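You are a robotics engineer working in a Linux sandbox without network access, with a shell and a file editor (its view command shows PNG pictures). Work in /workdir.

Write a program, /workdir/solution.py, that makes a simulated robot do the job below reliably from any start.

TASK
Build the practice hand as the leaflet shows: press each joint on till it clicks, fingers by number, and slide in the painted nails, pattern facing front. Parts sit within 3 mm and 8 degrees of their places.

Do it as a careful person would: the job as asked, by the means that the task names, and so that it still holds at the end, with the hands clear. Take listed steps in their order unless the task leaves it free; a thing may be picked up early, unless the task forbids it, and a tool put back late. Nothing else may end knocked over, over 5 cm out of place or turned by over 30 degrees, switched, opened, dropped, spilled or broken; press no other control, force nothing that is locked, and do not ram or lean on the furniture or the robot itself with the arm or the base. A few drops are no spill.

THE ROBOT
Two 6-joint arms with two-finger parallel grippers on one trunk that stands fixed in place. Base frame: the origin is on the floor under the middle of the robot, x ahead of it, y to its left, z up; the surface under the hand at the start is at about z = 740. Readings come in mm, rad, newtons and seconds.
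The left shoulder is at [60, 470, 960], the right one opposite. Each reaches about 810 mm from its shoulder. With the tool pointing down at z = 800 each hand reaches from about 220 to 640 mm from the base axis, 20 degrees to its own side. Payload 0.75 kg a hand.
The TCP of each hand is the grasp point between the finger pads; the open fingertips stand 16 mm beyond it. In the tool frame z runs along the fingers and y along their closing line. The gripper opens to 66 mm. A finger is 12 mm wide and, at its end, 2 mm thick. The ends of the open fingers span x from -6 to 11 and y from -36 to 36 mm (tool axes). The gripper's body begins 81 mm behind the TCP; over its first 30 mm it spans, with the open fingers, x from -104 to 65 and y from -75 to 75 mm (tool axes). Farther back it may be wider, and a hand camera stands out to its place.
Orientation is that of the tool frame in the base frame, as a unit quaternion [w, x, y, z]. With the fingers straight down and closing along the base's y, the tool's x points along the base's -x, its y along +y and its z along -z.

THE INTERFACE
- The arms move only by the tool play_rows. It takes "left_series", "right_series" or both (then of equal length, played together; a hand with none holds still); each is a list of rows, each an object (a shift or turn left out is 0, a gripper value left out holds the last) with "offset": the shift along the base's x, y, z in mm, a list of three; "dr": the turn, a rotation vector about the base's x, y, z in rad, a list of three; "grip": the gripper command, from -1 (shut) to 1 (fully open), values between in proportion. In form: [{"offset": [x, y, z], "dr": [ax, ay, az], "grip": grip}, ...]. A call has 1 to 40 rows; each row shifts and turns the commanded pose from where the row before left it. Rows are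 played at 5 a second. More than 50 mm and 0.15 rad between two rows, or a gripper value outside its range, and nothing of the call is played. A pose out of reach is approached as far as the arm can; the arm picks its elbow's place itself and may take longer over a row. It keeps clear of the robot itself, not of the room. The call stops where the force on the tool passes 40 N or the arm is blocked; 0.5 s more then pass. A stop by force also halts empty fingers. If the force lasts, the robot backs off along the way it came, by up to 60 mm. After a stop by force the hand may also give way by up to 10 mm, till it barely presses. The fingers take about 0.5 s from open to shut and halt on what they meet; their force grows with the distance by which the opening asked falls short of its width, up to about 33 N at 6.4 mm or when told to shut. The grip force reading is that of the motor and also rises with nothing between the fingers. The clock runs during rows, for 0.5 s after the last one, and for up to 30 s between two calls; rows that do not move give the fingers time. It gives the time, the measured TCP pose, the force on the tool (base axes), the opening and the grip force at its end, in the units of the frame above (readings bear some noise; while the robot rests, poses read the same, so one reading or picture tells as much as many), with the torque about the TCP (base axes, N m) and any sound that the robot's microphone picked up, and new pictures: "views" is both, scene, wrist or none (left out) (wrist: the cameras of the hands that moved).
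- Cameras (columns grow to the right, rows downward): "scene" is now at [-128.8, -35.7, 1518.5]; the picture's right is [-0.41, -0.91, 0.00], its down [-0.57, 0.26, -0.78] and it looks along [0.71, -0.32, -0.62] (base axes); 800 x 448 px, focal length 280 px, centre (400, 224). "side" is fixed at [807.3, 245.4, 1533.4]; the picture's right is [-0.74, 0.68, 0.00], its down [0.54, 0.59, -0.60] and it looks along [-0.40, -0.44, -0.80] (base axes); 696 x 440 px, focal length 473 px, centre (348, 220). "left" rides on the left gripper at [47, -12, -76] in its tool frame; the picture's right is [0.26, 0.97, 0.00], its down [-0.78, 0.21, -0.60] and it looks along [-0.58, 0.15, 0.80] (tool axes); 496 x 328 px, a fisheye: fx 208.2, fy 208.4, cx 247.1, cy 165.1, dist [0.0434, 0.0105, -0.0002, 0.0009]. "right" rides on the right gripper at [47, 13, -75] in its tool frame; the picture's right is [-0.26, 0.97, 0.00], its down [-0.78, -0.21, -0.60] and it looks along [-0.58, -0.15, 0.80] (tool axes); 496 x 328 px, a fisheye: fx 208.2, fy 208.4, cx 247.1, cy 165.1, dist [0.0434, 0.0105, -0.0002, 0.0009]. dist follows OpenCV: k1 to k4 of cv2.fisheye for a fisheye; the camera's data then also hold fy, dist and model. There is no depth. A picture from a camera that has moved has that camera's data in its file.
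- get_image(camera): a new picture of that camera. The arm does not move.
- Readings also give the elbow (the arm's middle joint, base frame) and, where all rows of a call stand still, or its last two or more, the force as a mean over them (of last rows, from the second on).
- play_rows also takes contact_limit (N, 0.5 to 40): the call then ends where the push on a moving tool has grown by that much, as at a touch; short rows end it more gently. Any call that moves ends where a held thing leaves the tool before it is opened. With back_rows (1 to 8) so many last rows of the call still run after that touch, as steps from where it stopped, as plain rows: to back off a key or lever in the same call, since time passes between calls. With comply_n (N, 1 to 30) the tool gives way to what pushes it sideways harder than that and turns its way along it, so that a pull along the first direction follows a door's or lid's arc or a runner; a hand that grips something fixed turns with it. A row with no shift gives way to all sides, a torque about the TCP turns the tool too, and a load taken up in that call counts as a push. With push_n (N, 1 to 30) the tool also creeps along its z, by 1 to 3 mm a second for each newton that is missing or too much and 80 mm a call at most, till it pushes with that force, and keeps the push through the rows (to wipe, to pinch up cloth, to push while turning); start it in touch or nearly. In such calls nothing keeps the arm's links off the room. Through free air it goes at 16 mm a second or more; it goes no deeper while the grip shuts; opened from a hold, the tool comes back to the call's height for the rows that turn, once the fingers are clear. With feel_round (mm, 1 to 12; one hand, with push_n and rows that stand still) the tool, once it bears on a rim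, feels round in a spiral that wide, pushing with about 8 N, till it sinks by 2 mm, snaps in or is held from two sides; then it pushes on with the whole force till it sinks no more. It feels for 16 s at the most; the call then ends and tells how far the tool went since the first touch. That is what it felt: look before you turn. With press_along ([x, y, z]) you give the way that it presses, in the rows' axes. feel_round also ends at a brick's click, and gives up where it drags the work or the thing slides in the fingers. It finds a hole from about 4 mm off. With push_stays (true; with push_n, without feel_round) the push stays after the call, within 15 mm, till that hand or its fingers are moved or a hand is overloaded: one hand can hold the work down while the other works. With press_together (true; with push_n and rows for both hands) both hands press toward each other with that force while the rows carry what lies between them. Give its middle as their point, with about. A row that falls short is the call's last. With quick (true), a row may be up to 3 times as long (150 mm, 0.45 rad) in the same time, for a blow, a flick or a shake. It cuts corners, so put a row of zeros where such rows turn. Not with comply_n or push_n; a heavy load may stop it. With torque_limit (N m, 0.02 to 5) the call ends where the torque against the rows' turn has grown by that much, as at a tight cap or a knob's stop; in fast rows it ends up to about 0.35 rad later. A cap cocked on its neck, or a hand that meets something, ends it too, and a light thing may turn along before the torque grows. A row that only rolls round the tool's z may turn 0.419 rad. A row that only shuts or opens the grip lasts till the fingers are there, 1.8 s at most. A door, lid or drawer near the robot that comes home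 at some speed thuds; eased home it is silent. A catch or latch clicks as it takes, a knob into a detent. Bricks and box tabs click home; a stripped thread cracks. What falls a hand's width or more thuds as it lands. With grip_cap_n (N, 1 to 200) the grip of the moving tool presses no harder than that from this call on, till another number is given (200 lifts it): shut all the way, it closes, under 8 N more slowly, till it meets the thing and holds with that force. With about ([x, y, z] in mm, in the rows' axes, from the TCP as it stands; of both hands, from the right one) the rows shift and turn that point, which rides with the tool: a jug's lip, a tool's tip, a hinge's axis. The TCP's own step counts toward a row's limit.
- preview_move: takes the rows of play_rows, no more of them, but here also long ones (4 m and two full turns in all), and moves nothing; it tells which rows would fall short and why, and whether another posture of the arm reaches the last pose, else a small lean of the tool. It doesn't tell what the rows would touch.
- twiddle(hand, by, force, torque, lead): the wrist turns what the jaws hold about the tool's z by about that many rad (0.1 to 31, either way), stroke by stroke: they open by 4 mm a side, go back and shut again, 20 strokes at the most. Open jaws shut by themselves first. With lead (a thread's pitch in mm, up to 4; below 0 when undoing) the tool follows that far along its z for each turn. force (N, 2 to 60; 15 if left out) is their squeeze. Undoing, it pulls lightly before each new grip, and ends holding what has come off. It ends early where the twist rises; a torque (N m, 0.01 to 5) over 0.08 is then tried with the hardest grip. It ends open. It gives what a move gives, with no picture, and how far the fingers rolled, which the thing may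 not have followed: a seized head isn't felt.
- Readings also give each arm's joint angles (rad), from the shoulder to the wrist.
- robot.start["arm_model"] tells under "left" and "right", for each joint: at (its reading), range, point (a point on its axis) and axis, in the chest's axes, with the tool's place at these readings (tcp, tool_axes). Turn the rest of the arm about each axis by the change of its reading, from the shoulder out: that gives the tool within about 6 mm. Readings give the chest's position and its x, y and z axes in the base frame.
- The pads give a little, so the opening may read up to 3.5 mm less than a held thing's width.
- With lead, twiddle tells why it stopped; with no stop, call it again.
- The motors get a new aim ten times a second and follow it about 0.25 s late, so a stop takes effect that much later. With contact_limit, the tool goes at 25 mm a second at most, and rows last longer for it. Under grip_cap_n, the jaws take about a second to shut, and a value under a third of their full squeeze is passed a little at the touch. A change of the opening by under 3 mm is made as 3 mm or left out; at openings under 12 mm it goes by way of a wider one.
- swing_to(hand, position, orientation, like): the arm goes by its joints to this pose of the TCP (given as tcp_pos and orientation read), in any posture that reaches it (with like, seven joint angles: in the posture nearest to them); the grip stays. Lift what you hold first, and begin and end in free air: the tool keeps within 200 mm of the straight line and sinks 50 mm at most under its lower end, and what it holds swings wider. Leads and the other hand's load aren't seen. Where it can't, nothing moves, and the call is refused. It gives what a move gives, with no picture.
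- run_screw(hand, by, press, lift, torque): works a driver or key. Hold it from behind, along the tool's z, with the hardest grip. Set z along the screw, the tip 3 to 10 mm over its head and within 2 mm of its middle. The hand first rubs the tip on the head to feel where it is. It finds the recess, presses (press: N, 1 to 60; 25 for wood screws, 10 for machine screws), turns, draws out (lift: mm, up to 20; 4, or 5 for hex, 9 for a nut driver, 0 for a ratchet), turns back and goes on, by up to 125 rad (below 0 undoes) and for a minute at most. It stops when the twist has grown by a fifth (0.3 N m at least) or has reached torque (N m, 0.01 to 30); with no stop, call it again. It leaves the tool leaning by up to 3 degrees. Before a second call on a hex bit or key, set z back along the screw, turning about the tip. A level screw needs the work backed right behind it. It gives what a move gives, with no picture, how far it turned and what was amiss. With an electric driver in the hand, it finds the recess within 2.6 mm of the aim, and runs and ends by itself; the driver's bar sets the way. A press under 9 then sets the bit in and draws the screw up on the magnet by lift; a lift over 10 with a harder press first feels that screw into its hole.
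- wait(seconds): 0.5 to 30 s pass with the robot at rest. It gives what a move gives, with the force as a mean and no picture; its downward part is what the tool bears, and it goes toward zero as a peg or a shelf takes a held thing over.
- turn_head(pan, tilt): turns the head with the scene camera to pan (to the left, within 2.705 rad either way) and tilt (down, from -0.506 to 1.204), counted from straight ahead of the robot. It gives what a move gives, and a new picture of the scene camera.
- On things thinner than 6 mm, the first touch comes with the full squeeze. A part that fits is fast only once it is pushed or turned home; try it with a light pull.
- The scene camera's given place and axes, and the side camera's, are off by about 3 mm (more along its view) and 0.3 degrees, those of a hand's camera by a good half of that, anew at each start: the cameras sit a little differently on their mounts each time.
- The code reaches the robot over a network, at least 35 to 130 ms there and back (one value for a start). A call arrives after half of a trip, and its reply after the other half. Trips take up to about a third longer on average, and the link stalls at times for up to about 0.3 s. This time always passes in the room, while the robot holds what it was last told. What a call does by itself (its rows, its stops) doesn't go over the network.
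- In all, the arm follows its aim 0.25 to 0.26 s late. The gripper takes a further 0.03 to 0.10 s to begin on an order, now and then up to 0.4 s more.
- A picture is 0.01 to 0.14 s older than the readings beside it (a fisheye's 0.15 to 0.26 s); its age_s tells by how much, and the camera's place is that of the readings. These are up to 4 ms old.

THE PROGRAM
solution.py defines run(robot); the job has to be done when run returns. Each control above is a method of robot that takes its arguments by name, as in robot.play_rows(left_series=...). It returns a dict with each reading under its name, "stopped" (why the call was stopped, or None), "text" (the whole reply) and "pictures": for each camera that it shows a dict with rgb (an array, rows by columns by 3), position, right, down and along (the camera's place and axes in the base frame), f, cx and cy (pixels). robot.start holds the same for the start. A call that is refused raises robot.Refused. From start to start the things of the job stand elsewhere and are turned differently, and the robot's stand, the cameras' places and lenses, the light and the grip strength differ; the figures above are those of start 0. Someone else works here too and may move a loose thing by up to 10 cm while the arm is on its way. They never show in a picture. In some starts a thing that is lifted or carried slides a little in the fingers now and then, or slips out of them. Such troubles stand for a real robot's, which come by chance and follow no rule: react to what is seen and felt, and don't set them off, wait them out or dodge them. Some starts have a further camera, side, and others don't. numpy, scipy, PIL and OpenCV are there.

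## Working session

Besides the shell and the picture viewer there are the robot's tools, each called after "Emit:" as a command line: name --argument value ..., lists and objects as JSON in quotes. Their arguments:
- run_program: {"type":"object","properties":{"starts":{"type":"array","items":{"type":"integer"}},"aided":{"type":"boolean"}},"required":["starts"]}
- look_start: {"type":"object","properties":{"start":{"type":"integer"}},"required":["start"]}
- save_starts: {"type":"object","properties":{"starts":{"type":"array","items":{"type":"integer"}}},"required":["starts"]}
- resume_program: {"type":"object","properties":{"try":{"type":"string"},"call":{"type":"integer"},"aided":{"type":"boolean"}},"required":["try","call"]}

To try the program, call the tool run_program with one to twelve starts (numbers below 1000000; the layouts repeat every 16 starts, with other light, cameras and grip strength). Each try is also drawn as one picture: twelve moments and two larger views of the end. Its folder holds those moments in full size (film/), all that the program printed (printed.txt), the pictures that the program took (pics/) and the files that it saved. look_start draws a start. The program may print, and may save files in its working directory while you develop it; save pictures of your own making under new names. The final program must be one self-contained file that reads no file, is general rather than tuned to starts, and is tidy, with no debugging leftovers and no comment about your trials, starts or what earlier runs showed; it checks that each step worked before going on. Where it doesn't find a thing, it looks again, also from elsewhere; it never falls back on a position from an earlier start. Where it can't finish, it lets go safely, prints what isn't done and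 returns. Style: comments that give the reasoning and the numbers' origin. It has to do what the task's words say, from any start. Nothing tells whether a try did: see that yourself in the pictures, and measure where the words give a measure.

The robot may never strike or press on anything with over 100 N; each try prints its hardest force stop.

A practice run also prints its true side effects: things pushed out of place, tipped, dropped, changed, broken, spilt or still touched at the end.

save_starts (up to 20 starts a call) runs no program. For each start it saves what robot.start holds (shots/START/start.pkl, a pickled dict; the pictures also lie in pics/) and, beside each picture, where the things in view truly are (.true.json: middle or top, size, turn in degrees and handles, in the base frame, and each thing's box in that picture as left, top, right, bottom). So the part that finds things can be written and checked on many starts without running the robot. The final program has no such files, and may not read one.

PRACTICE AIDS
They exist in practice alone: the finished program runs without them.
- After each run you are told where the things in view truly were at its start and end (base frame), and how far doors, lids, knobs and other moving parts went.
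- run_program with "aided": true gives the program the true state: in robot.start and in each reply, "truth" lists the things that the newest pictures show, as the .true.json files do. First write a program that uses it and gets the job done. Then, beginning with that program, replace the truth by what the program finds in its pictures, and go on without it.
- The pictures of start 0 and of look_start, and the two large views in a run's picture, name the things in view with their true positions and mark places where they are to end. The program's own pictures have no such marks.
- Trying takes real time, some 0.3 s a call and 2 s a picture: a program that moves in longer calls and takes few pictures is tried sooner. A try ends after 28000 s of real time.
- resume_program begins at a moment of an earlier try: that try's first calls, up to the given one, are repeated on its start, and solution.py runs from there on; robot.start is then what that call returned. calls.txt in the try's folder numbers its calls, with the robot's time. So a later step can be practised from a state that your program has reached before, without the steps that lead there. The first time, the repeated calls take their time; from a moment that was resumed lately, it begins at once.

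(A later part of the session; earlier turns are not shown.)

View /workdir/v/a.png

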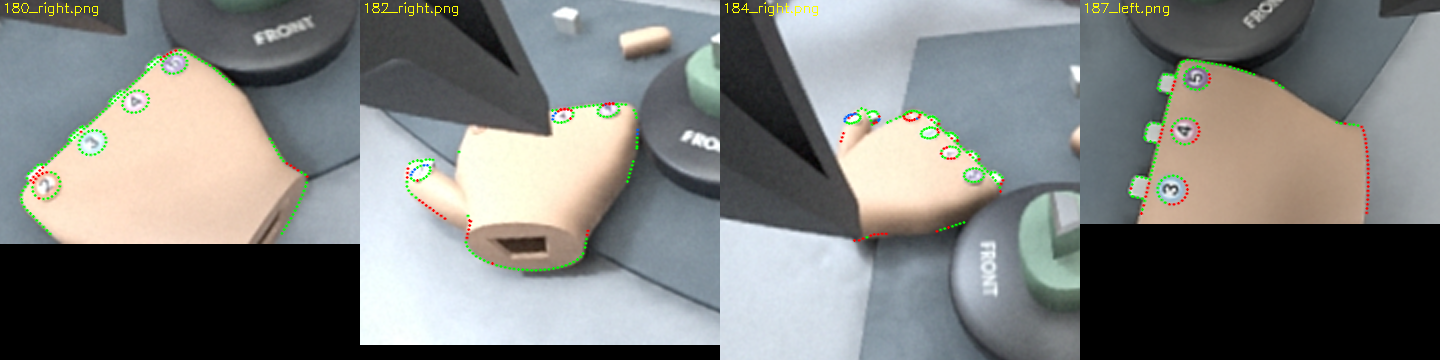

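```bash
cd /workdir; wc -l src/*.py; cat src/g_finding.py
```

```text
   166 src/a_math.py
   234 src/b_shapes.py
   302 src/c_vision.py
   290 src/d_arm.py
   138 src/e_clearance.py
   303 src/f_parts.py
   319 src/g_finding.py
   208 src/h_bench.py
   214 src/i_scout.py
   375 src/j_hands.py
   195 src/k_job.py
  2744 total


# ---------------------------------------------------------------- finding things

FOUND = 0.55    # a thing is where it is thought to be if this share of its outline lies on edges


def find_board(view, board, stand):
    """Places the board where its four sides and its stand are darker inside than outside; tells if it fits there."""
    pitch = 5.
    x, y = grid(np.arange(150, 900, pitch), np.arange(-700, 700, pitch))
    pixels = view.pixels(np.c_[x, y, np.full(len(x), TABLE + BOARD_THICKNESS)]).astype(np.float32).reshape(150, -1, 2)
    light = np.log(10 + cv2.remap(view.image.mean(2), pixels, None, cv2.INTER_LINEAR, borderMode=cv2.BORDER_REPLICATE))
    u, v = grid(*[np.arange(-70, 71) * pitch] * 2)
    in_reach = (np.abs(x - 500) < 200) & (np.abs(y) < 300)    # of both hands
    best = (-np.inf,)
    for yaw in rad(np.arange(-130, -49, 2.5)):    # it faces the robot, give or take 40 degrees
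        along, across, _ = apply(turn(Z, -yaw), np.c_[u, v, 0 * u]).T
        rims = [(np.hypot(u, v) - 58, True)] + [rim for sign in (1, -1) for rim in (
            (sign * along - 300, np.abs(across) < 105), (sign * across - 105, np.abs(along) < 300))]
        score = 0
        for outside, span in rims:
            light_band, dark_band = (span & (np.abs(outside - middle) < 8) for middle in (8, -8))
            kernel = light_band / light_band.sum() - dark_band / dark_band.sum()
            score += np.minimum(cv2.filter2D(light, -1, kernel.reshape(141, 141)), 0.3).ravel() * in_reach
        best = max(best, (score.max(), x[score.argmax()], y[score.argmax()], yaw))
    board.pose = shift(best[1], best[2], TABLE + BOARD_THICKNESS) @ turn(Z, best[3])
    return Fit([view], [board, stand], {board: sliding(10, 5)}, (4, 3, 2)).share() > FOUND


class Sight(View):
    """A view that is kept to find things in: its camera and the jaws stay where they were."""
    STRIDE = 2    # px between the rays that tell what is hidden

    def __init__(self, view, fixtures, jaws, tints):
        vars(self).update(vars(view))
        self.frame = Frame(view.frame.world())
        self.fixtures = self.bodies = fixtures + [Frame(jaw.world(), None, jaw.shapes) for jaw in jaws]
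        self.size = self.image[::self.STRIDE, ::self.STRIDE].shape[:2]
        pixels = self.STRIDE * np.stack(grid(*map(np.arange, self.size))[::-1], 1).astype(float)
        self.beams = self.rays(pixels)
        self.depth, paint, _ = self.cast(self.beams)
        self.depth[~self.inside(pixels) | self.grown(paint == INK['robot'], 3)] = 0
        # The board's own colour tells the tint of light and camera; tints holds that of its first pictures.
        self.hue = hue_of(cv2.GaussianBlur(self.image, (0, 0), 0.8))
        on_board = self.hue[::self.STRIDE, ::self.STRIDE].reshape(-1, 2)[(paint == INK['board']) & (self.depth > 0)]
        if len(tints) < 5 and len(on_board) > 300:
            tints.append(np.median(on_board, axis=0) - HUES['board'])
        self.tint = np.median(tints, axis=0) if tints else self.tint
        self.hue -= self.tint

    def grown(self, mask, by):
        return cv2.dilate(np.uint8(mask).reshape(self.size), np.ones((2 * by + 1,) * 2)).ravel() > 0

    def covered(self, bodies):
        return self.grown(self.cast(self.beams, bodies)[2] >= 0, 1)

    def sample(self, points):
        """For points in space: the hue seen there, the ray's number and a weight, which is 0 where hidden."""
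        local = apply(inv(self.frame.world()), points)
        distance = norm(local, axis=1)
        column, row = np.clip(np.round(self.project(local)), 0, np.array(self.image.shape[1::-1]) - 1).astype(int).T
        beam = row // self.STRIDE * self.size[1] + column // self.STRIDE
        weight = (self.depth[beam] > distance - 3) * (local[:, Z] > 0) * np.minimum(self.focal[0] / distance, 1)
        return self.hue[row, column], beam.astype(np.int32), weight.astype(np.float32)


def ground(board, places):
    """The height of board or table at some places."""
    local = apply(inv(board.world()), np.c_[places, np.zeros(len(places))])
    return TABLE + BOARD_THICKNESS * (np.abs(local[:, :2]) < (300, 105)).all(1)


def clutter(sights, board, parts):
    """The height of what else stands on the table, for the cells of a relief.

    A column rises till some sight looks through it at something with about the table's hue.
    """
    places = Relief.places().reshape(Relief.SIZE + (2,))[2::5, 2::5]
    size, places = places.shape[:2], places.reshape(-1, 2)
    plain = []
    for sight in sights:
        hues = cv2.blur(sight.hue, (3, 3))[::sight.STRIDE, ::sight.STRIDE]
        # Where two colours meet they blend to grey, so the coloured patches are widened.
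        coloured = sight.grown(norm(hues - HUES['table'], axis=2) > 0.11, 1)
        plain.append(~coloured & ~sight.covered(parts))
    off_kit = np.min([norm(places - part.middle()[:2], axis=1) - part.length / 2 for part in parts], 0)
    rising, tops = np.nonzero((ground(board, places) == TABLE) & (off_kit > 12))[0], np.full(len(places), TABLE)
    for z in TABLE + np.arange(4, 115, 6):
        samples = [sight.sample(np.c_[places[rising], np.full(len(rising), z)]) for sight in sights]
        rising = rising[sum(weight * mask[beam] for (_, beam, weight), mask in zip(samples, plain)) < 0.45]
        tops[rising] = z + 8
    tops = cv2.morphologyEx(tops.reshape(size), cv2.MORPH_OPEN, np.ones((3, 3)))
    return np.kron(cv2.dilate(tops, np.ones((3, 3))), np.ones((5, 5)))


def nails_in_rack(sights, board):
    """The number of the nail in each slot, by colour; the one without a colour is the thumb's."""
    x, z = grid((-3, 0, 3), (18, 24, 30))
    votes = np.zeros((len(RACK_SLOTS), 6))
    for sight, (k, slot) in itertools.product(sights, enumerate(RACK_SLOTS)):
        hues, _, weight = sight.sample(apply(board.world(), np.c_[x, 0 * x, z] + slot))
        votes[k, 2:] += [weight @ shows(hues, HUES[COLOUR[n]]) for n in (2, 3, 4, 5)]
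    return max(itertools.permutations(COLOUR), key=lambda order: votes[range(5), order].sum())


def leeway(pose, mm, degrees, propped):
    """What is known of a resting part; a lying one may be propped up on something by so many mm."""
    if abs(pose[Z, Z]) > 0.7:
        return spread((mm, mm, 0.5), (1, 1, degrees), pose)
    return spread((mm, mm, propped), degrees, pose)


def holder_under(board, place):
    """The pose of the keyed holder that is at a place, if there is one."""
    return next((pose for pose in board.world() @ shift(*np.transpose(HOLDERS)) if norm(pose[:3, 3] - place) < 5), None)


def fit_guess(views, part, pose, prior, reaches=(6, 4, 3, 2), search=0):
    """Fits a part from a guess. The camera of a kept sight may be a millimetre off, which mustn't count against it."""
    part.pose = pose
    cameras = {view.frame: view.frame.pose for view in views if isinstance(view, Sight)}
    fit = Fit(views, [part], {part: prior, **dict.fromkeys(cameras, spread(0.7, 0.01))}, reaches, search)
    for camera, was in cameras.items():
        camera.pose = was
    return fit


class Search:
    """Looks for loose parts of one paint: first where all sights agree on its colour, then by their outlines."""
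    CELL, YAWS = 2., rad(np.arange(0, 360, 10))
    LEVELS, SWELL = (8., 24., 40.), 0    # heights over the ground at which colours are compared; mm added to a part
    DEMANDS = 0.7, 0.55                  # labels and pegs break up the paint, so less is asked in the end

    def __init__(self, sights, board, stand, known, paint):
        self.sights, self.board, self.stand, self.known, self.paint = sights, board, stand, list(known), paint
        axes = np.arange(230, 800, self.CELL), np.arange(-520, 420, self.CELL)    # the table within reach
        self.size, self.places = tuple(map(len, axes)), np.stack(grid(*axes), 1)
        self.ground = self.heights()
        points = np.vstack([np.c_[self.places, self.ground + level] for level in self.LEVELS])
        self.samples = [self.sample(sight, points) for sight in sights]
        self.spent = np.zeros(len(points), bool)
        self.explain(self.known)

    def heights(self):
        return ground(self.board, self.places) + 17 * (norm(self.places - self.stand.world()[:2, 3], axis=1) < 55)

    def sample(self, sight, points):
        hues, beam, weight = sight.sample(points)
        return shows(hues, HUES[self.paint]), beam, weight

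    def explain(self, parts):
        """What these parts cover in the pictures says nothing about others."""
        for sight, (_, beam, weight) in zip(self.sights, self.samples):
            weight[sight.covered(parts)[beam]] = 0

    def stencil(self, part, pose):
        """The cells that a resting part fills, level by level."""
        steps = np.arange(-(part.length // 4 + 22), part.length // 4 + 23) * self.CELL
        z, x, y = grid(self.LEVELS, steps, steps)
        points = apply(inv(pose), np.c_[x, y, z])
        filled = np.zeros(len(points), bool)
        for solid in part.solids:
            near = np.nonzero(norm(points - solid.middle, axis=1) < solid.radius)[0]
            filled[near] |= (solid.distance(points[near]) < self.SWELL) & (solid.paint == part.solids[0].paint)
        return filled.reshape(len(self.LEVELS), len(steps), -1).astype(np.float32)

    def guesses(self, stencils, demand):
        """Parts and poses whose stencils fit the best spot about equally well.

        A cell counts for a part where more than the share demand of the sights shows the paint.
        """
        agreed = sum(weight * (shown - demand) for shown, _, weight in self.samples) / (
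            sum(weight for _, _, weight in self.samples) + 0.5)
        agreed = np.where(self.spent, -0.3, agreed).astype(np.float32).reshape((-1,) + self.size)
        scores = np.zeros((len(stencils), len(self.places)), np.float32)
        for row, (*_, stencil) in zip(scores, stencils):
            for layer, cells in zip(agreed, stencil / np.sqrt(stencil.sum())):
                if cells.any():
                    row += cv2.filter2D(layer, -1, cells, borderType=cv2.BORDER_CONSTANT).ravel()
        spot = self.places[scores.max(0).argmax()]
        near = np.nonzero(norm(self.places - spot, axis=1) < 12)[0]
        scores, best = scores[:, near], {}
        for (part, rest, yaw, _), row in zip(stencils, scores):
            if row.max() > max(0.8, 0.75 * scores.max(), best.get((part, rest), (0,))[0]):
                best[part, rest] = row.max(), near[row.argmax()], yaw
        return spot, [(part, rest, cell, yaw) for (part, rest), (_, cell, yaw) in best.items()]

    def poses(self, part, rest, cell, yaw):
        """A blob doesn't tell which way round a part is, unless it stands on a keyed holder."""
        at = shift(*self.places[cell], self.ground[cell])
        if rest:
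            return [at @ turn(Z, yaw + half) @ part.rests()[rest] @ roll
                    for half in (0, np.pi) for roll in part.rolls()]
        if not part.round:
            return [at @ turn(Z, yaw + half) for half in (0, np.pi)]
        holder = holder_under(self.board, at[:3, 3])
        return at @ turn(Z, self.YAWS[::4]) if holder is None else [holder]

    def judge(self, part, pose):
        """Fits a guess to the nearest sights; its merit is the outline that is found less that which isn't."""
        part.parent, part.pose = None, pose
        for sight in self.sights:
            sight.bodies = sight.fixtures + self.known + [part]
        clear = [-sight.sample(part.middle()[None] + 3 * UP)[2][0] for sight in self.sights]
        sights = [self.sights[k] for k in np.argsort(clear)[:7]]
        degrees = 8 if holder_under(self.board, pose[:3, 3]) is None else 2
        if part.kind == 'palm' and part.lying():    # it is so large that it mostly lies propped up on something
            fit_guess(sights, part, pose, leeway(pose, 10, 20, 10), (24, 16, 12, 8))
        fit = fit_guess(sights, part, part.pose, leeway(part.pose, 3, degrees, 1.5), (5, 3, 2))
        return fit.merit(), fit.share(), part.pose

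    def readings(self, guesses):
        """Merit, share and pose of the best fit of each part that a spot may be."""
        judged = [(*self.judge(part, pose), part) for part, *guess in guesses for pose in self.poses(part, *guess)]
        for _ in range(2):
            _, share, pose, best = max(judged, key=lambda entry: entry[0])
            # A blob is drawn aside by things of a like colour, and doesn't show that a part is propped
            # up; so each lying part starts again from either end of the best fit.
            if best.round and abs(pose[Z, Z]) < 0.7 and share > 0.45:
                ends = pose, pose @ shift(z=best.trunk) @ turn(X, np.pi)
                judged += [(*self.judge(part, end @ roll), part) for part, rest, *_ in guesses if rest
                           for end in ends for roll in part.rolls()]
            if share > 0.75:
                break
        return {entry[3].name: entry[:3] for entry in sorted(judged, key=lambda entry: entry[0])}

    def rolled(self, part, pose):
        """A lying part may be rolled to one side, though it seldom is; face up, it would show its label or slot."""
        judged = [self.judge(part, pose @ turn(Z, roll)) for roll in rad(np.arange(0, 360, 45))]
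        odds = np.interp([pose[Z, Y] for _, _, pose in judged], (-1, -0.85, 0.85, 1), (8, 0, 0, 25))
        return judged[np.argmax(odds + [merit for merit, _, _ in judged])][2]

    def find(self, wanted):
        """Gives poses to the wanted parts that it finds and returns these.

        A thumb looks much like a tip, and fingers differ by 4 mm; so the spots are shared out once all are known.
        """
        kinds, spots = {part.name: part for part in wanted}, []
        stencils = [(part, rest, yaw, self.stencil(part, turn(Z, yaw) @ part.rests()[rest]))
                    for part in kinds.values() for rest in range(3 if part.kind == 'palm' else 2)
                    for yaw in self.YAWS[:36 if part.kind == 'palm' else 18 if rest or not part.round else 1]]
        for demand in np.repeat(self.DEMANDS, (len(wanted) + 1, 4)):
            spot, guesses = self.guesses(stencils, demand)
            if not guesses:
                continue
            readings = self.readings(guesses)
            self.told(spot, readings)    # DEV
            name, (_, share, pose) = max(readings.items(), key=lambda item: item[1][0])
            if share > FOUND:
                spots.append((readings, Frame(pose, None, kinds[name].shapes)))
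                if len(spots) == len(wanted):
                    break
                self.known.append(spots[-1][1])
                self.explain(self.known[-1:])
            self.spent |= np.tile(norm(self.places - spot, axis=1) < (10 if share > 0.35 else 30), len(self.LEVELS))
        merits = np.reshape([[readings.get(part.name, (-300,))[0] for part in wanted] for readings, _ in spots],
                            (-1, len(wanted)))
        self.merits = merits    # DEV
        found = []
        for row, column in zip(*linear_sum_assignment(merits, maximize=True)):
            (readings, stand_in), part = spots[row], wanted[column]
            _, share, pose = readings.get(part.name, (0, 0, None))
            if share > FOUND:
                self.known = [body for body in self.known if body is not stand_in]
                part.pose = self.rolled(part, pose) if part.round and abs(pose[Z, Z]) < 0.7 else pose
                self.known.append(part)
                found.append(part)
        return found

    def told(self, spot, judged): pass    # DEV


class PalmSearch(Search):
    """The same for the palm: lying, it turns a flat face to the light, and the glare mustn't count against it."""

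    def sample(self, sight, points):
        hues, beam, weight = sight.sample(points)
        return shows(hues, HUES[self.paint]), beam, weight * ~glossed(hues)


class NailSearch(Search):
    """The same for a nail: it lies flat, perhaps on the rack, unless it has dropped into a slot."""
    LEVELS, SWELL, DEMANDS = (1.,), 1., (0.45, 0.25)    # pattern and gloss hide much of its colour

    def within(self, frame, middle, half_size):
        local = apply(inv(frame.world()), np.c_[self.places, np.zeros(len(self.places))])
        return (np.abs(local[:, :2] - middle) < half_size).all(1)

    def heights(self):
        return super().heights() + 11.6 * self.within(self.board, (190, 63), (97, 10))

    def sample(self, sight, points):
        if self.paint in HUES:
            return super().sample(sight, points)
        # The thumb's nail has no colour, but only the rack, the stand's lettering and the leaflet are as light.
        white = (self.within(self.board, (190, 63), (101, 14)) | self.within(self.stand, (0, -42), (20, 8))
                 | self.within(self.board, (0, 400), (600, 260)))
        hues, beam, weight = sight.sample(points)
        light = np.uint8(sight.image[::sight.STRIDE, ::sight.STRIDE].mean(2))
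        lighter = (light > 1.08 * cv2.medianBlur(light, 21)).ravel()[beam]
        return lighter & (norm(hues, axis=1) < 0.12) & ~white, beam, weight

    def find(self, wanted):
        (nail,), last = wanted, wanted[0].pose
        slots = [self.board.pose @ shift(*slot) for slot in RACK_SLOTS] + [
            part.world() @ POCKET for part in self.known if part.kind == 'tip' and part.parent]
        for slot in slots:
            if norm(slot[:3, 3] - last[:3, 3]) < 35:
                merit, share, _ = self.judge(nail, slot @ turn(Z, np.pi * (slot[:3, Y] @ last[:3, Y] < 0)))
                if share > 0.62 and merit > 4:
                    return wanted
        for solid in nail.solids:    # lying, the grey one catches the light
            solid.paint = INK[nail.paint.replace('grey', 'white')]
        if self.paint not in HUES:    # much else is light, and it can't have got far
            self.spent |= norm(self.places - last[:2, 3], axis=1) > 180
        found = super().find(wanted)
        nail.pose = nail.pose if found else last
        return found
```

```bash
cd /workdir; cat src/f_parts.py; cat dev/t130.py dev/t131.py
```

```text
# ---------------------------------------------------------------- parts and their grasps

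PAD_MIDDLE = 3.5    # of the pointed pads, along the tool's x
JAW_ROOM = 9.       # the jaws open by so much more than a part's width
# pose: of the tool in the part's axes; risk: the cost of holding the part so; pressing: that of pressing it on so;
# makeshift: above 0, the cost of a grasp in which a lying part may turn, good only for moving it;
# pinch: 1 where the ends of the jaws are to rest on the ground.
GRASP = np.dtype([('pose', float, (4, 4))] + [(name, float) for name in (
    'width', 'opening', 'risk', 'pressing', 'makeshift', 'pinch')])
TILTS = (0, 15, 30, 37, 45, 52, 60, 75, 90, 105, 120, 135)
AROUND = np.arange(0, 360, 15)


def grasp_family(width, azimuths, tilts, heights, depths, x=0., risk=0.):
    """Grasps across a part's axis; depth is how far along the jaws the axis lies.

    Pressing wants the camera on the low side, where it sees the joint, and a deep, low, steep grip.
    """
    azimuth, tilt, roll, height, depth = grid(azimuths, tilts, (0, 180), heights, depths)
    grasps = np.zeros(len(tilt), GRASP)
    grasps['pose'] = shift(x, 0, height) @ leaning(azimuth, tilt, roll) @ shift(-PAD_MIDDLE, 0, -depth)
    cost = ((tilt - 25) / 40) ** 2 + roll * tilt / 3000 + (depth - min(depths)) / 8 + (height - min(heights)) / 40
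    grasps['pressing'] = np.where(tilt < 90, cost, np.inf)
    grasps['width'], grasps['opening'], grasps['risk'] = width, min(width + JAW_ROOM, OPEN), risk
    return grasps


def makeshift_grasps(part, fine=False):
    """Grasps from above with the very ends of the jaws, to get a lying finger or tip out of a tight place."""
    across = grid((0, -15, 15, -30, 30, -45, 45), np.linspace(7, part.trunk - 7, 4), (0,))
    by_ends = grid((-70, 70, 90) + (-80, -60, 60, 80) * fine, (part.length / 2,), (-4, 0, 4))
    askew, along, aside = np.hstack([across, by_ends])
    k, flip, pitch, lean, room = grid(np.arange(len(askew)), (0, 180), np.arange(-60, 61, 5 if fine else 10),
                                      (0, -12, 12) + (-17, -6, 6, 17) * fine, (JAW_ROOM, 5))
    askew, along, aside = rad(askew[k]), along[k], aside[k]
    pose = part.world()
    heading = np.arctan2(pose[Y, Z], pose[X, Z])
    tools = (shift(*(pose[:3, 3] + np.outer(along, pose[:3, Z])).T) @ turn(Z, heading + askew + rad(flip))
             @ turn(X, rad(lean)) @ shift(x=aside) @ leaning(0, pitch) @ shift(-PAD_MIDDLE, 0, -13))
    sine, cosine = np.abs(np.sin(askew)), np.cos(askew) + 1e-3
    grasps = np.zeros(len(k), GRASP)
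    grasps['pose'], grasps['pressing'] = inv(pose) @ tools, np.inf
    grasps['width'] = np.round(np.minimum((18 + 10 * sine) / cosine, part.length * sine + 18 * cosine))
    grasps['opening'] = grasps['width'] + room
    grasps['makeshift'] = (0.1 + sine + np.abs(aside) / 8 + (JAW_ROOM - room) / 4 + np.abs(lean) / 40
                           + np.abs(along - part.trunk / 2) / 40 + (pitch / 100) ** 2)
    grasps['makeshift'] += (part.kind == 'tip') * (along > 23)    # its crown tapers, and is only 8 mm thick
    return grasps[grasps['opening'] <= OPEN]


def pinches():
    """Grasps of a fallen nail by its edges or, just to move it, by its ends.

    It is only 2 mm high, so both jaws have to touch the ground; their ends are 12 mm wide.
    """
    face, spin, pitch = grid((-90, 90), (0, 90, 180, 270), (-32, -25, -18, -10, 0, 10, 18, 25, 32))
    by_ends = spin % 180 == 0
    grasps = np.zeros(len(face), GRASP)
    grasps['pose'] = (shift(z=np.where(by_ends, 19, 29)) @ turn(X, rad(face)) @ turn(Z, rad(spin)) @ shift(z=-0.9)
                      @ leaning(0, pitch) @ shift(-PAD_MIDDLE - 6 * np.sign(pitch), 0, -16))
    camera_high, downward = grasps['pose'][:, Z, X] > 0, -grasps['pose'][:, Z, Z]    # once the nail is upright
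    grasps['pressing'] = np.where(downward > 0.15, 1.5 * camera_high + 1 - downward, np.inf)
    grasps['width'], grasps['pinch'], grasps['risk'] = np.where(by_ends, 38, 12), 1, 1.5 + (pitch / 25) ** 4 / 2
    grasps['opening'] = grasps['width'] + JAW_ROOM
    return grasps


def shapes_of(kind, number):
    if kind in ('finger', 'nail'):
        return {'finger': finger_shapes, 'nail': nail_shapes}[kind](number)
    return {'cuff': cuff_shapes, 'palm': palm_shapes, 'tip': tip_shapes}[kind]()


@functools.lru_cache(None)
def grasps_of(kind, length):
    """All grasps of a kind of part; the widths are those of its shapes, and a nail is held by its free end."""
    if kind == 'cuff':    # the last two are for one that has landed upside down
        families = [grasp_family(width, azimuths, tilts, (height,), (8,), risk=risk)
                    for tilts, height in ((TILTS, 13), (180 - np.array(TILTS[:7]), 8.7))
                    for width, azimuths, risk in ((41.3, (0, 180), 0), (57.1, (90, 270), 0.4))]
    elif kind == 'palm':
        # Lying, it is too wide for the jaws but at its oval wrist and across two pegs; by these it can be stood up.
        families = [grasp_family(34.5, (90, 270), TILTS[2:7], (90,), (11,), x, 1.5 + abs(x) / 20) for x in (-25.5, 0, 25.5)]
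        for family in families:
            family['pressing'] = np.inf
        families += [grasp_family(width, (90 + askew, 270 + askew), TILTS[8:], (3,), (8,), risk=2 + abs(askew) / 30)
                     for askew, width in ((0, 56), (15, 55), (-15, 55), (30, 52), (-30, 52))]
        families += [grasp_family(27.5, (0, 180), TILTS[:7], (68,), (4,), x, risk=abs(x) / 20) for x in (-25, 0, 25)]
    elif kind == 'nail':
        families = [grasp_family(2, (0, 180), TILTS[:8] + (68, 85), (32,), (10,)), pinches()]
    else:
        families = [grasp_family(18.3, AROUND, TILTS, (14, 20) if length < 40 else (14, 22, length - 18), (5, 11))]
    grasps = np.concatenate(families)
    if kind == 'tip':    # it is squarish, and may roll toward its flats unseen as the jaws shut
        off_flats = np.abs(2 * grasps['pose'][:, X, Y] * grasps['pose'][:, Y, Y])
        grasps['pressing'] += 3 * off_flats
        grasps['risk'] += 0.4 * off_flats
    if kind == 'palm':    # the only part that is large enough to reach the hand or its camera
        hand = np.vstack([hand_points(OPEN)[1], (47, 0, -70)])
        solids = Frame(None, None, palm_shapes()).solids
        room = [min(solid.distance(apply(pose, hand)).min() for solid in solids) for pose in grasps['pose']]
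        grasps = grasps[np.array(room) > 10]
    return grasps


class Part(Frame):
    """A part of the kit, wherever it is."""

    def __init__(self, kind, number=0):
        super().__init__(np.eye(4), None, shapes_of(kind, number))
        self.kind, self.number = kind, number
        self.name = kind + (' %d' % number if number else '')
        self.paint = {'cuff': 'green', 'nail': COLOUR.get(number)}.get(kind, 'skin')
        self.round = kind in ('finger', 'tip')
        self.length = max(solid.points[:, Z].max() for solid in self.solids)
        self.trunk = self.length - PEG_HEIGHT * (kind in ('finger', 'palm'))
        self.grasps = grasps_of(kind, self.length)
        self.grasp = None     # the one it is held by
        self.shunned = []     # poses of the tool, in its axes, that have failed
        self.made_for = 0     # the finger that a tip has been felt to belong to
        self.refused = []     # the fingers that it has not fitted
        self.fetched = False
        self.troubles = 0     # since it was last taken
        self.losses = 0       # how often it has gone missing
        self.last_seen = None

    def middle(self):
        return apply(self.world(), (0, 0, self.trunk / 2))

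    def lying(self):
        return abs(self.world()[Z, Z]) < 0.7

    def settle(self, floor=TABLE):
        """A small part lies flat on the floor unless it is clearly propped up; a nail's roll is too hard to see."""
        if not self.lying() or self.kind in ('cuff', 'palm'):
            return
        if not self.round:
            self.pose = self.pose @ turn(Z, -np.arctan(self.pose[Z, X] / self.pose[Z, Y]))
        middle, axis = self.middle(), self.pose[:3, Z]
        flat = twist(np.r_[0, 0, 0, np.cross(UP, axis) * axis[Z] * (abs(axis[Z]) < 0.08)])
        raised = max(middle[Z], floor + self.rests()[1][Z, 3]) if self.round else middle[Z]
        self.pose = shift(*middle[:2], raised) @ flat @ shift(*-middle) @ self.pose

    def in_jaws(self, pose):
        """What is known of its pose in the jaws: it can't move across them, and a flat nail can only swing."""
        askew = 1.2 if self.kind == 'nail' and not self.grasp['pinch'] else 4
        rolling = np.diag([0, 0, 0, 0, 0, rad(6) ** 2 * self.round])
        return np.linalg.inv(np.linalg.inv(spread((1.5, 0.5, 1.5), (askew, 5, askew), pose)) + rolling)

    def revise_grasp(self):
        """If it has turned or slid in the jaws by more than they set it square, that is its grasp from now on."""
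        off = untwist(self.pose @ self.grasp['pose'][0])
        if norm(off[:3]) > 4 or norm(off[3:]) > rad(8):
            self.grasp['pose'], self.home = inv(self.pose), self.pose
            self.grasp['pressing'] += norm(off[:3]) / 5 + 3 * norm(off[3:]) if norm(off[3:]) < 0.5 else np.inf

    def rests(self):
        """How it can rest on a level top at the origin: standing, face down, face up and, the cuff, upside down."""
        lying = turn(X, np.pi / 2) @ shift(z=-self.trunk / 2)
        raised = shift(z=max(solid.points[:, Y].max() for solid in self.solids))
        if self.kind == 'palm':    # each face tapers by 5 degrees, from 31 mm below its middle on
            raised = raised @ shift(z=-2.7) @ turn(X, rad(5))
        inverted = [shift(z=self.trunk) @ turn(Y, np.pi)] * (self.kind == 'cuff')
        return [np.eye(4), raised @ lying, raised @ turn(Y, np.pi) @ lying] + inverted

    def rolls(self):
        """Turns about its axis after which it lies as well; a tip is flat-sided."""
        return turn(Z, rad(np.arange(0, 360, 90 if self.kind == 'tip' else 180)))

    def lookalikes(self):
        """Turns about its middle after which it looks much the same."""
        middle = shift(z=self.trunk / 2)
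        turns = [turn(axis, np.pi) for axis in (Z, X, Y)]
        if self.round:
            turns += list(turn(Z, rad([-135, -90, -50, -25, 25, 50, 90, 135])))
        return [middle @ some @ inv(middle) for some in turns]


def grips(arm, grasp):
    """Whether the shut jaws are as far apart as a grasp is wide; the pads give by up to 3.5 mm."""
    if grasp['makeshift'][0]:
        return arm.width > 5
    return max(0.3, grasp['width'][0] - 4) < arm.width < grasp['width'][0] + 4


# ---------------------------------------------------------------- choosing grasps

REGRASP = 2.5    # the cost of putting a part down and taking it anew


def holding_cost(arm, places, grasps, relief, coarse=False):
    """For each pose of a part and each grasp, the cost of taking or leaving it there: by joints and room."""
    upward = np.einsum('pi,gij->pgj', places[:, Z, :3], grasps['pose'][:, :3, :3])    # in the tool's axes
    unfit = (np.abs(places[:, Z, Z, None]) > 0.7) & (grasps['makeshift'] > 0)
    # Slanting jaws would tip a standing part, and past 17 degrees the lower one can't get under a lying one.
    place, grasp = np.nonzero((np.abs(upward[..., Y]) < 0.3) & (upward[..., Z] < -0.05) & ~unfit)
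    costs = np.full(upward.shape[:2], np.inf)
    if len(place):
        tools = shift(z=2.5 * grasps['pinch'][grasp]) @ places[place] @ grasps['pose'][grasp]
        left = spare(arm.joints_for(tools))
        if not coarse:
            left = np.minimum(left, spare(arm.joints_for(shift(z=45) @ tools)) + 0.05)
        for opening in np.unique(grasps['opening']):
            these = (left > 0) & (grasps['opening'][grasp] == opening)
            costs[place[these], grasp[these]] = (1.5 * np.clip(1 - left[these] / 0.25, 0, 1) ** 2
                                                 + relief.cost(tools[these], opening, coarse))
    return costs + 8 * upward[..., Y] ** 2 + grasps['risk']


def pressing_cost(arm, seat, grasps, relief):
    """The same for pressing a part on.

    A nearly straight elbow moves in jerks, and at a nearly straight wrist the force readings go wild.
    """
    costs = grasps['pressing'].copy()
    some = np.isfinite(costs)
    if some.any():
        q, above = (arm.joints_for(shift(z=up) @ seat @ grasps['pose'][some]) for up in (0, 35))
        costs[some] += (holding_cost(arm, seat[None], grasps[some], relief)[0] + 2 * np.clip(1.1 - q[:, 2], 0, 1)
                        + 4 * np.clip(0.85 - above[:, 2], 0, 1) + 4 * np.clip(0.6 - q[:, 4], 0, 1))
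    return costs


def taking_cost(arms, part, grasps, relief):
    """For each arm and grasp, the cost of taking a part where it is."""
    costs = np.array([holding_cost(arm, part.world()[None], grasps, relief)[0] for arm in arms]) + grasps['makeshift']
    if not part.lying():
        costs[:, grasps['pinch'] > 0] = np.inf
    for pose in part.shunned:
        off = untwist(inv(pose) @ grasps['pose'])
        costs += 1.5 * ((norm(off[:, :3], axis=1) < 20) & (norm(off[:, 3:], axis=1) < 0.35))
    return costs


def tightness(arms, part, relief):
    """The cost of the easiest way to get hold of a part."""
    cost = taking_cost(arms, part, part.grasps, relief).min()
    if cost > 1 and part.round and part.lying():
        cost = min(cost, taking_cost(arms, part, makeshift_grasps(part), relief).min())
    return cost


class Plan:
    """The cheapest way to bring a part to its seat, by way of the given resting poses, each with its toll, if need be.

    Unless it is due, the part is only brought as far as the first of these.
    """

    def __init__(self, arms, part, seat, rests, relief, due=True):
        self.arms, self.part, self.seat, self.relief, self.due = arms, part, seat, relief, due
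        self.rests = np.reshape([pose for pose, _ in rests], (-1, 4, 4))
        self.tolls = np.array([toll for _, toll in rests])
        self.pressing = np.array([pressing_cost(arm, seat, part.grasps, relief) for arm in arms])

    def resting_cost(self, arm, rests, grasps, coarse=False):
        costs = holding_cost(arm, shift(z=2) @ rests, grasps, self.relief, coarse)
        if self.part.kind == 'nail':    # it has to be fitted into its upright rests
            for k in np.nonzero(rests[:, Z, Z] > 0.7)[0]:
                costs[k] = pressing_cost(arm, rests[k], grasps, self.relief)
        return costs

    def by_rests(self):
        """The cost from each resting pose on, and from each grasp by way of one; with up to three regrasps."""
        resting = np.array([self.resting_cost(arm, self.rests, self.part.grasps, True) for arm in self.arms])
        onward = np.inf
        taking = np.where((self.rests[:, Z, Z, None] > 0.7) & (self.part.grasps['pinch'] > 0), np.inf, resting)
        for _ in range(3):
            values = REGRASP + self.tolls + (taking + np.minimum(self.pressing, onward)[:, None]).min((0, 2))
            onward = (resting + values[:, None]).min(1, initial=np.inf)
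        return values, onward

    def first_grasp(self):
        """Cost, arm and grasp for taking the part where it is."""
        grasps = self.part.grasps
        taking = taking_cost(self.arms, self.part, grasps, self.relief)
        total = taking + (self.pressing if self.due else np.inf)
        if total.min() > REGRASP + 0.5:
            total = np.minimum(total, taking + self.by_rests[1])
        for fine in (False, True):    # a makeshift grasp takes two regrasps, so it is only sought if all else is dearer
            if total.min() > 2 * REGRASP + 1 + 3 * fine and self.part.round and self.part.lying():
                makeshift = makeshift_grasps(self.part, fine)
                taking = taking_cost(self.arms, self.part, makeshift, self.relief)
                grasps, total = np.r_[grasps, makeshift], np.c_[total, taking + 2 * REGRASP + 1]
        arm, grasp = np.unravel_index(total.argmin(), total.shape)
        return total.min(), self.arms[arm], grasps[grasp:grasp + 1].copy()

    def destination(self, arm, grasp):
        """Where to bring the part as it lies in the jaws: the seat, a resting pose or nowhere."""
        direct = pressing_cost(arm, self.seat, grasp, self.relief)[0] if self.due else np.inf
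        if direct <= REGRASP + self.pressing.min() + 1 < np.inf:
            return self.seat
        rests, values = self.rests, np.minimum(self.by_rests[0], 50)
        total = self.resting_cost(arm, rests, grasp)[:, 0] + values
        if self.part.round and not np.isfinite(total).any():    # as a last resort it is laid down rolled to one side
            lying, rolls = np.abs(rests[:, Z, Z]) < 0.7, turn(Z, rad(np.arange(15, 180, 15)))
            rests, values = (rests[lying, None] @ rolls).reshape(-1, 4, 4), np.repeat(values[lying], len(rolls))
            total = self.resting_cost(arm, rests, grasp)[:, 0] + values + 5 - 2 * np.abs(rests[:, Z, Y])
        least = total.min(initial=np.inf)
        if np.isfinite(min(direct, least)):
            return self.seat if direct <= least else rests[total.argmin()]
from off import *
import sys
def load_f(run,name):
    S,board,stand,parts,missing,truth=pickle.load(open('/workdir/runs/%s/%s'%(run,name),'rb'))
    B=Frame(board,None,board_shapes());T=Frame(stand,B,stand_shapes());P=[body(n,M) for n,M in parts];out=[]
    for file,cam,jaws in S:
        J=[Frame(M,None,jaw_shapes(s)) for M,s in zip(jaws,(1,-1,1,-1))];t=tints(run)[file[-6]=='h']
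        v=View(pic_file('/workdir/runs/%s/%s'%(run,picname(run,file))),Frame(cam),[B,T]+J,t);v.file=file
        out.append(Sight(v,[B,T],J,t))
    return out,B,T,P,[body(n,M) for n,M in missing],truth
def crops(S,at,bodies=(),half=60,scale=3):
    I=[]
    for v in S:
        u=v.pixels(np.array([at],float))[0]
        if v.inside(u[None],10)[0]:
            v.bodies=v.fixtures+list(bodies);im=draw(v,list(bodies),scale,(u[0]-half,u[1]-half,u[0]+half,u[1]+half),2.);cv2.putText(im,v.file[5:],(2,12),0,.45,(0,255,255),1);I.append(im)
    return I
if __name__=='__main__':
    I=[]
    for run,f,at in (('063_start201','f0187.pk',(446,38,763)),('063_start204','f0198.pk',(430,13,762))):
        S,B,T,P,M,truth=load_f(run,f);I+=crops(S,at,half=80,scale=2)
        print([t for t in truth if 'palm' in t['name'] or 'cuff' in t['name']])
    mont(I,'/workdir/v/a.png',4)
    I=[]
    for run,calls in (('063_start204',(44,45,46,47,48,49,67,68,69,70,71,72,73,74,84,85,86,99,100,101,102,103)),):
        for e in stream(run+'/trace.pkl'):
            if e[0] in calls and e[1]=='locate':
                V,F=views(run,e);v=V[0];u=v.pixels(apply(F[0].pose,[(0,0,15)]))[0];im=draw(v,[],3,(u[0]-60,u[1]-60,u[0]+60,u[1]+60));cv2.putText(im,str(e[0]),(2,12),0,.45,(0,255,255),1);I.append(im)
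    mont(I,'/workdir/v/b.png',4)
from t130 import *
I=[]
for run,f in (('063_start201','f0187.pk'),('063_start204','f0198.pk')):
    S,B,T,P,M,truth=load_f(run,f);t=time.time()
    s=PalmSearch(S,B,T,P,'skin');F=s.find([Part('palm')]);print(run,'%.1fs'%(time.time()-t),[(apply(p.pose,(-16,0,47)),p.pose[2,:3]) for p in F],[t for t in truth if 'palm' in t['name']])
    if F:
        p=F[0];I+=crops(S,p.middle(),[p],half=90,scale=2);good=p.pose
        rng=np.random.default_rng(0);res=[]
        for k in range(12):
            m=shift(z=42);g=good@m@twist(np.r_[unit(rng.normal(size=3))*20,unit(rng.normal(size=3))*rad(25)])@inv(m)
            me,sh,po=s.judge(p,g);res.append('%.2f/%.0f'%(sh,norm(step_between(po@m,good@m)[:3])))
        print(res)
mont(I,'/workdir/v/a.png',4)
# the jaws against the palm itself
p=Part('palm')
for g in p.grasps:
    if g['width']>30:
        d=[min(s.distance(apply(g['pose'],hand_points(w)[0])).min() for s in p.solids) for w in (g['opening'],g['width'])]
        z=g['pose'][:3,2]
        if z[1]>0 and abs(g['pose'][0,3])<20: print(g['width'],'az %.0f tilt %.0f'%(np.degrees(np.arctan2(z[1],z[0])),np.degrees(np.arccos(-z[2]))),'cam %+.1f'%g['pose'][2,0],np.array(d))
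```

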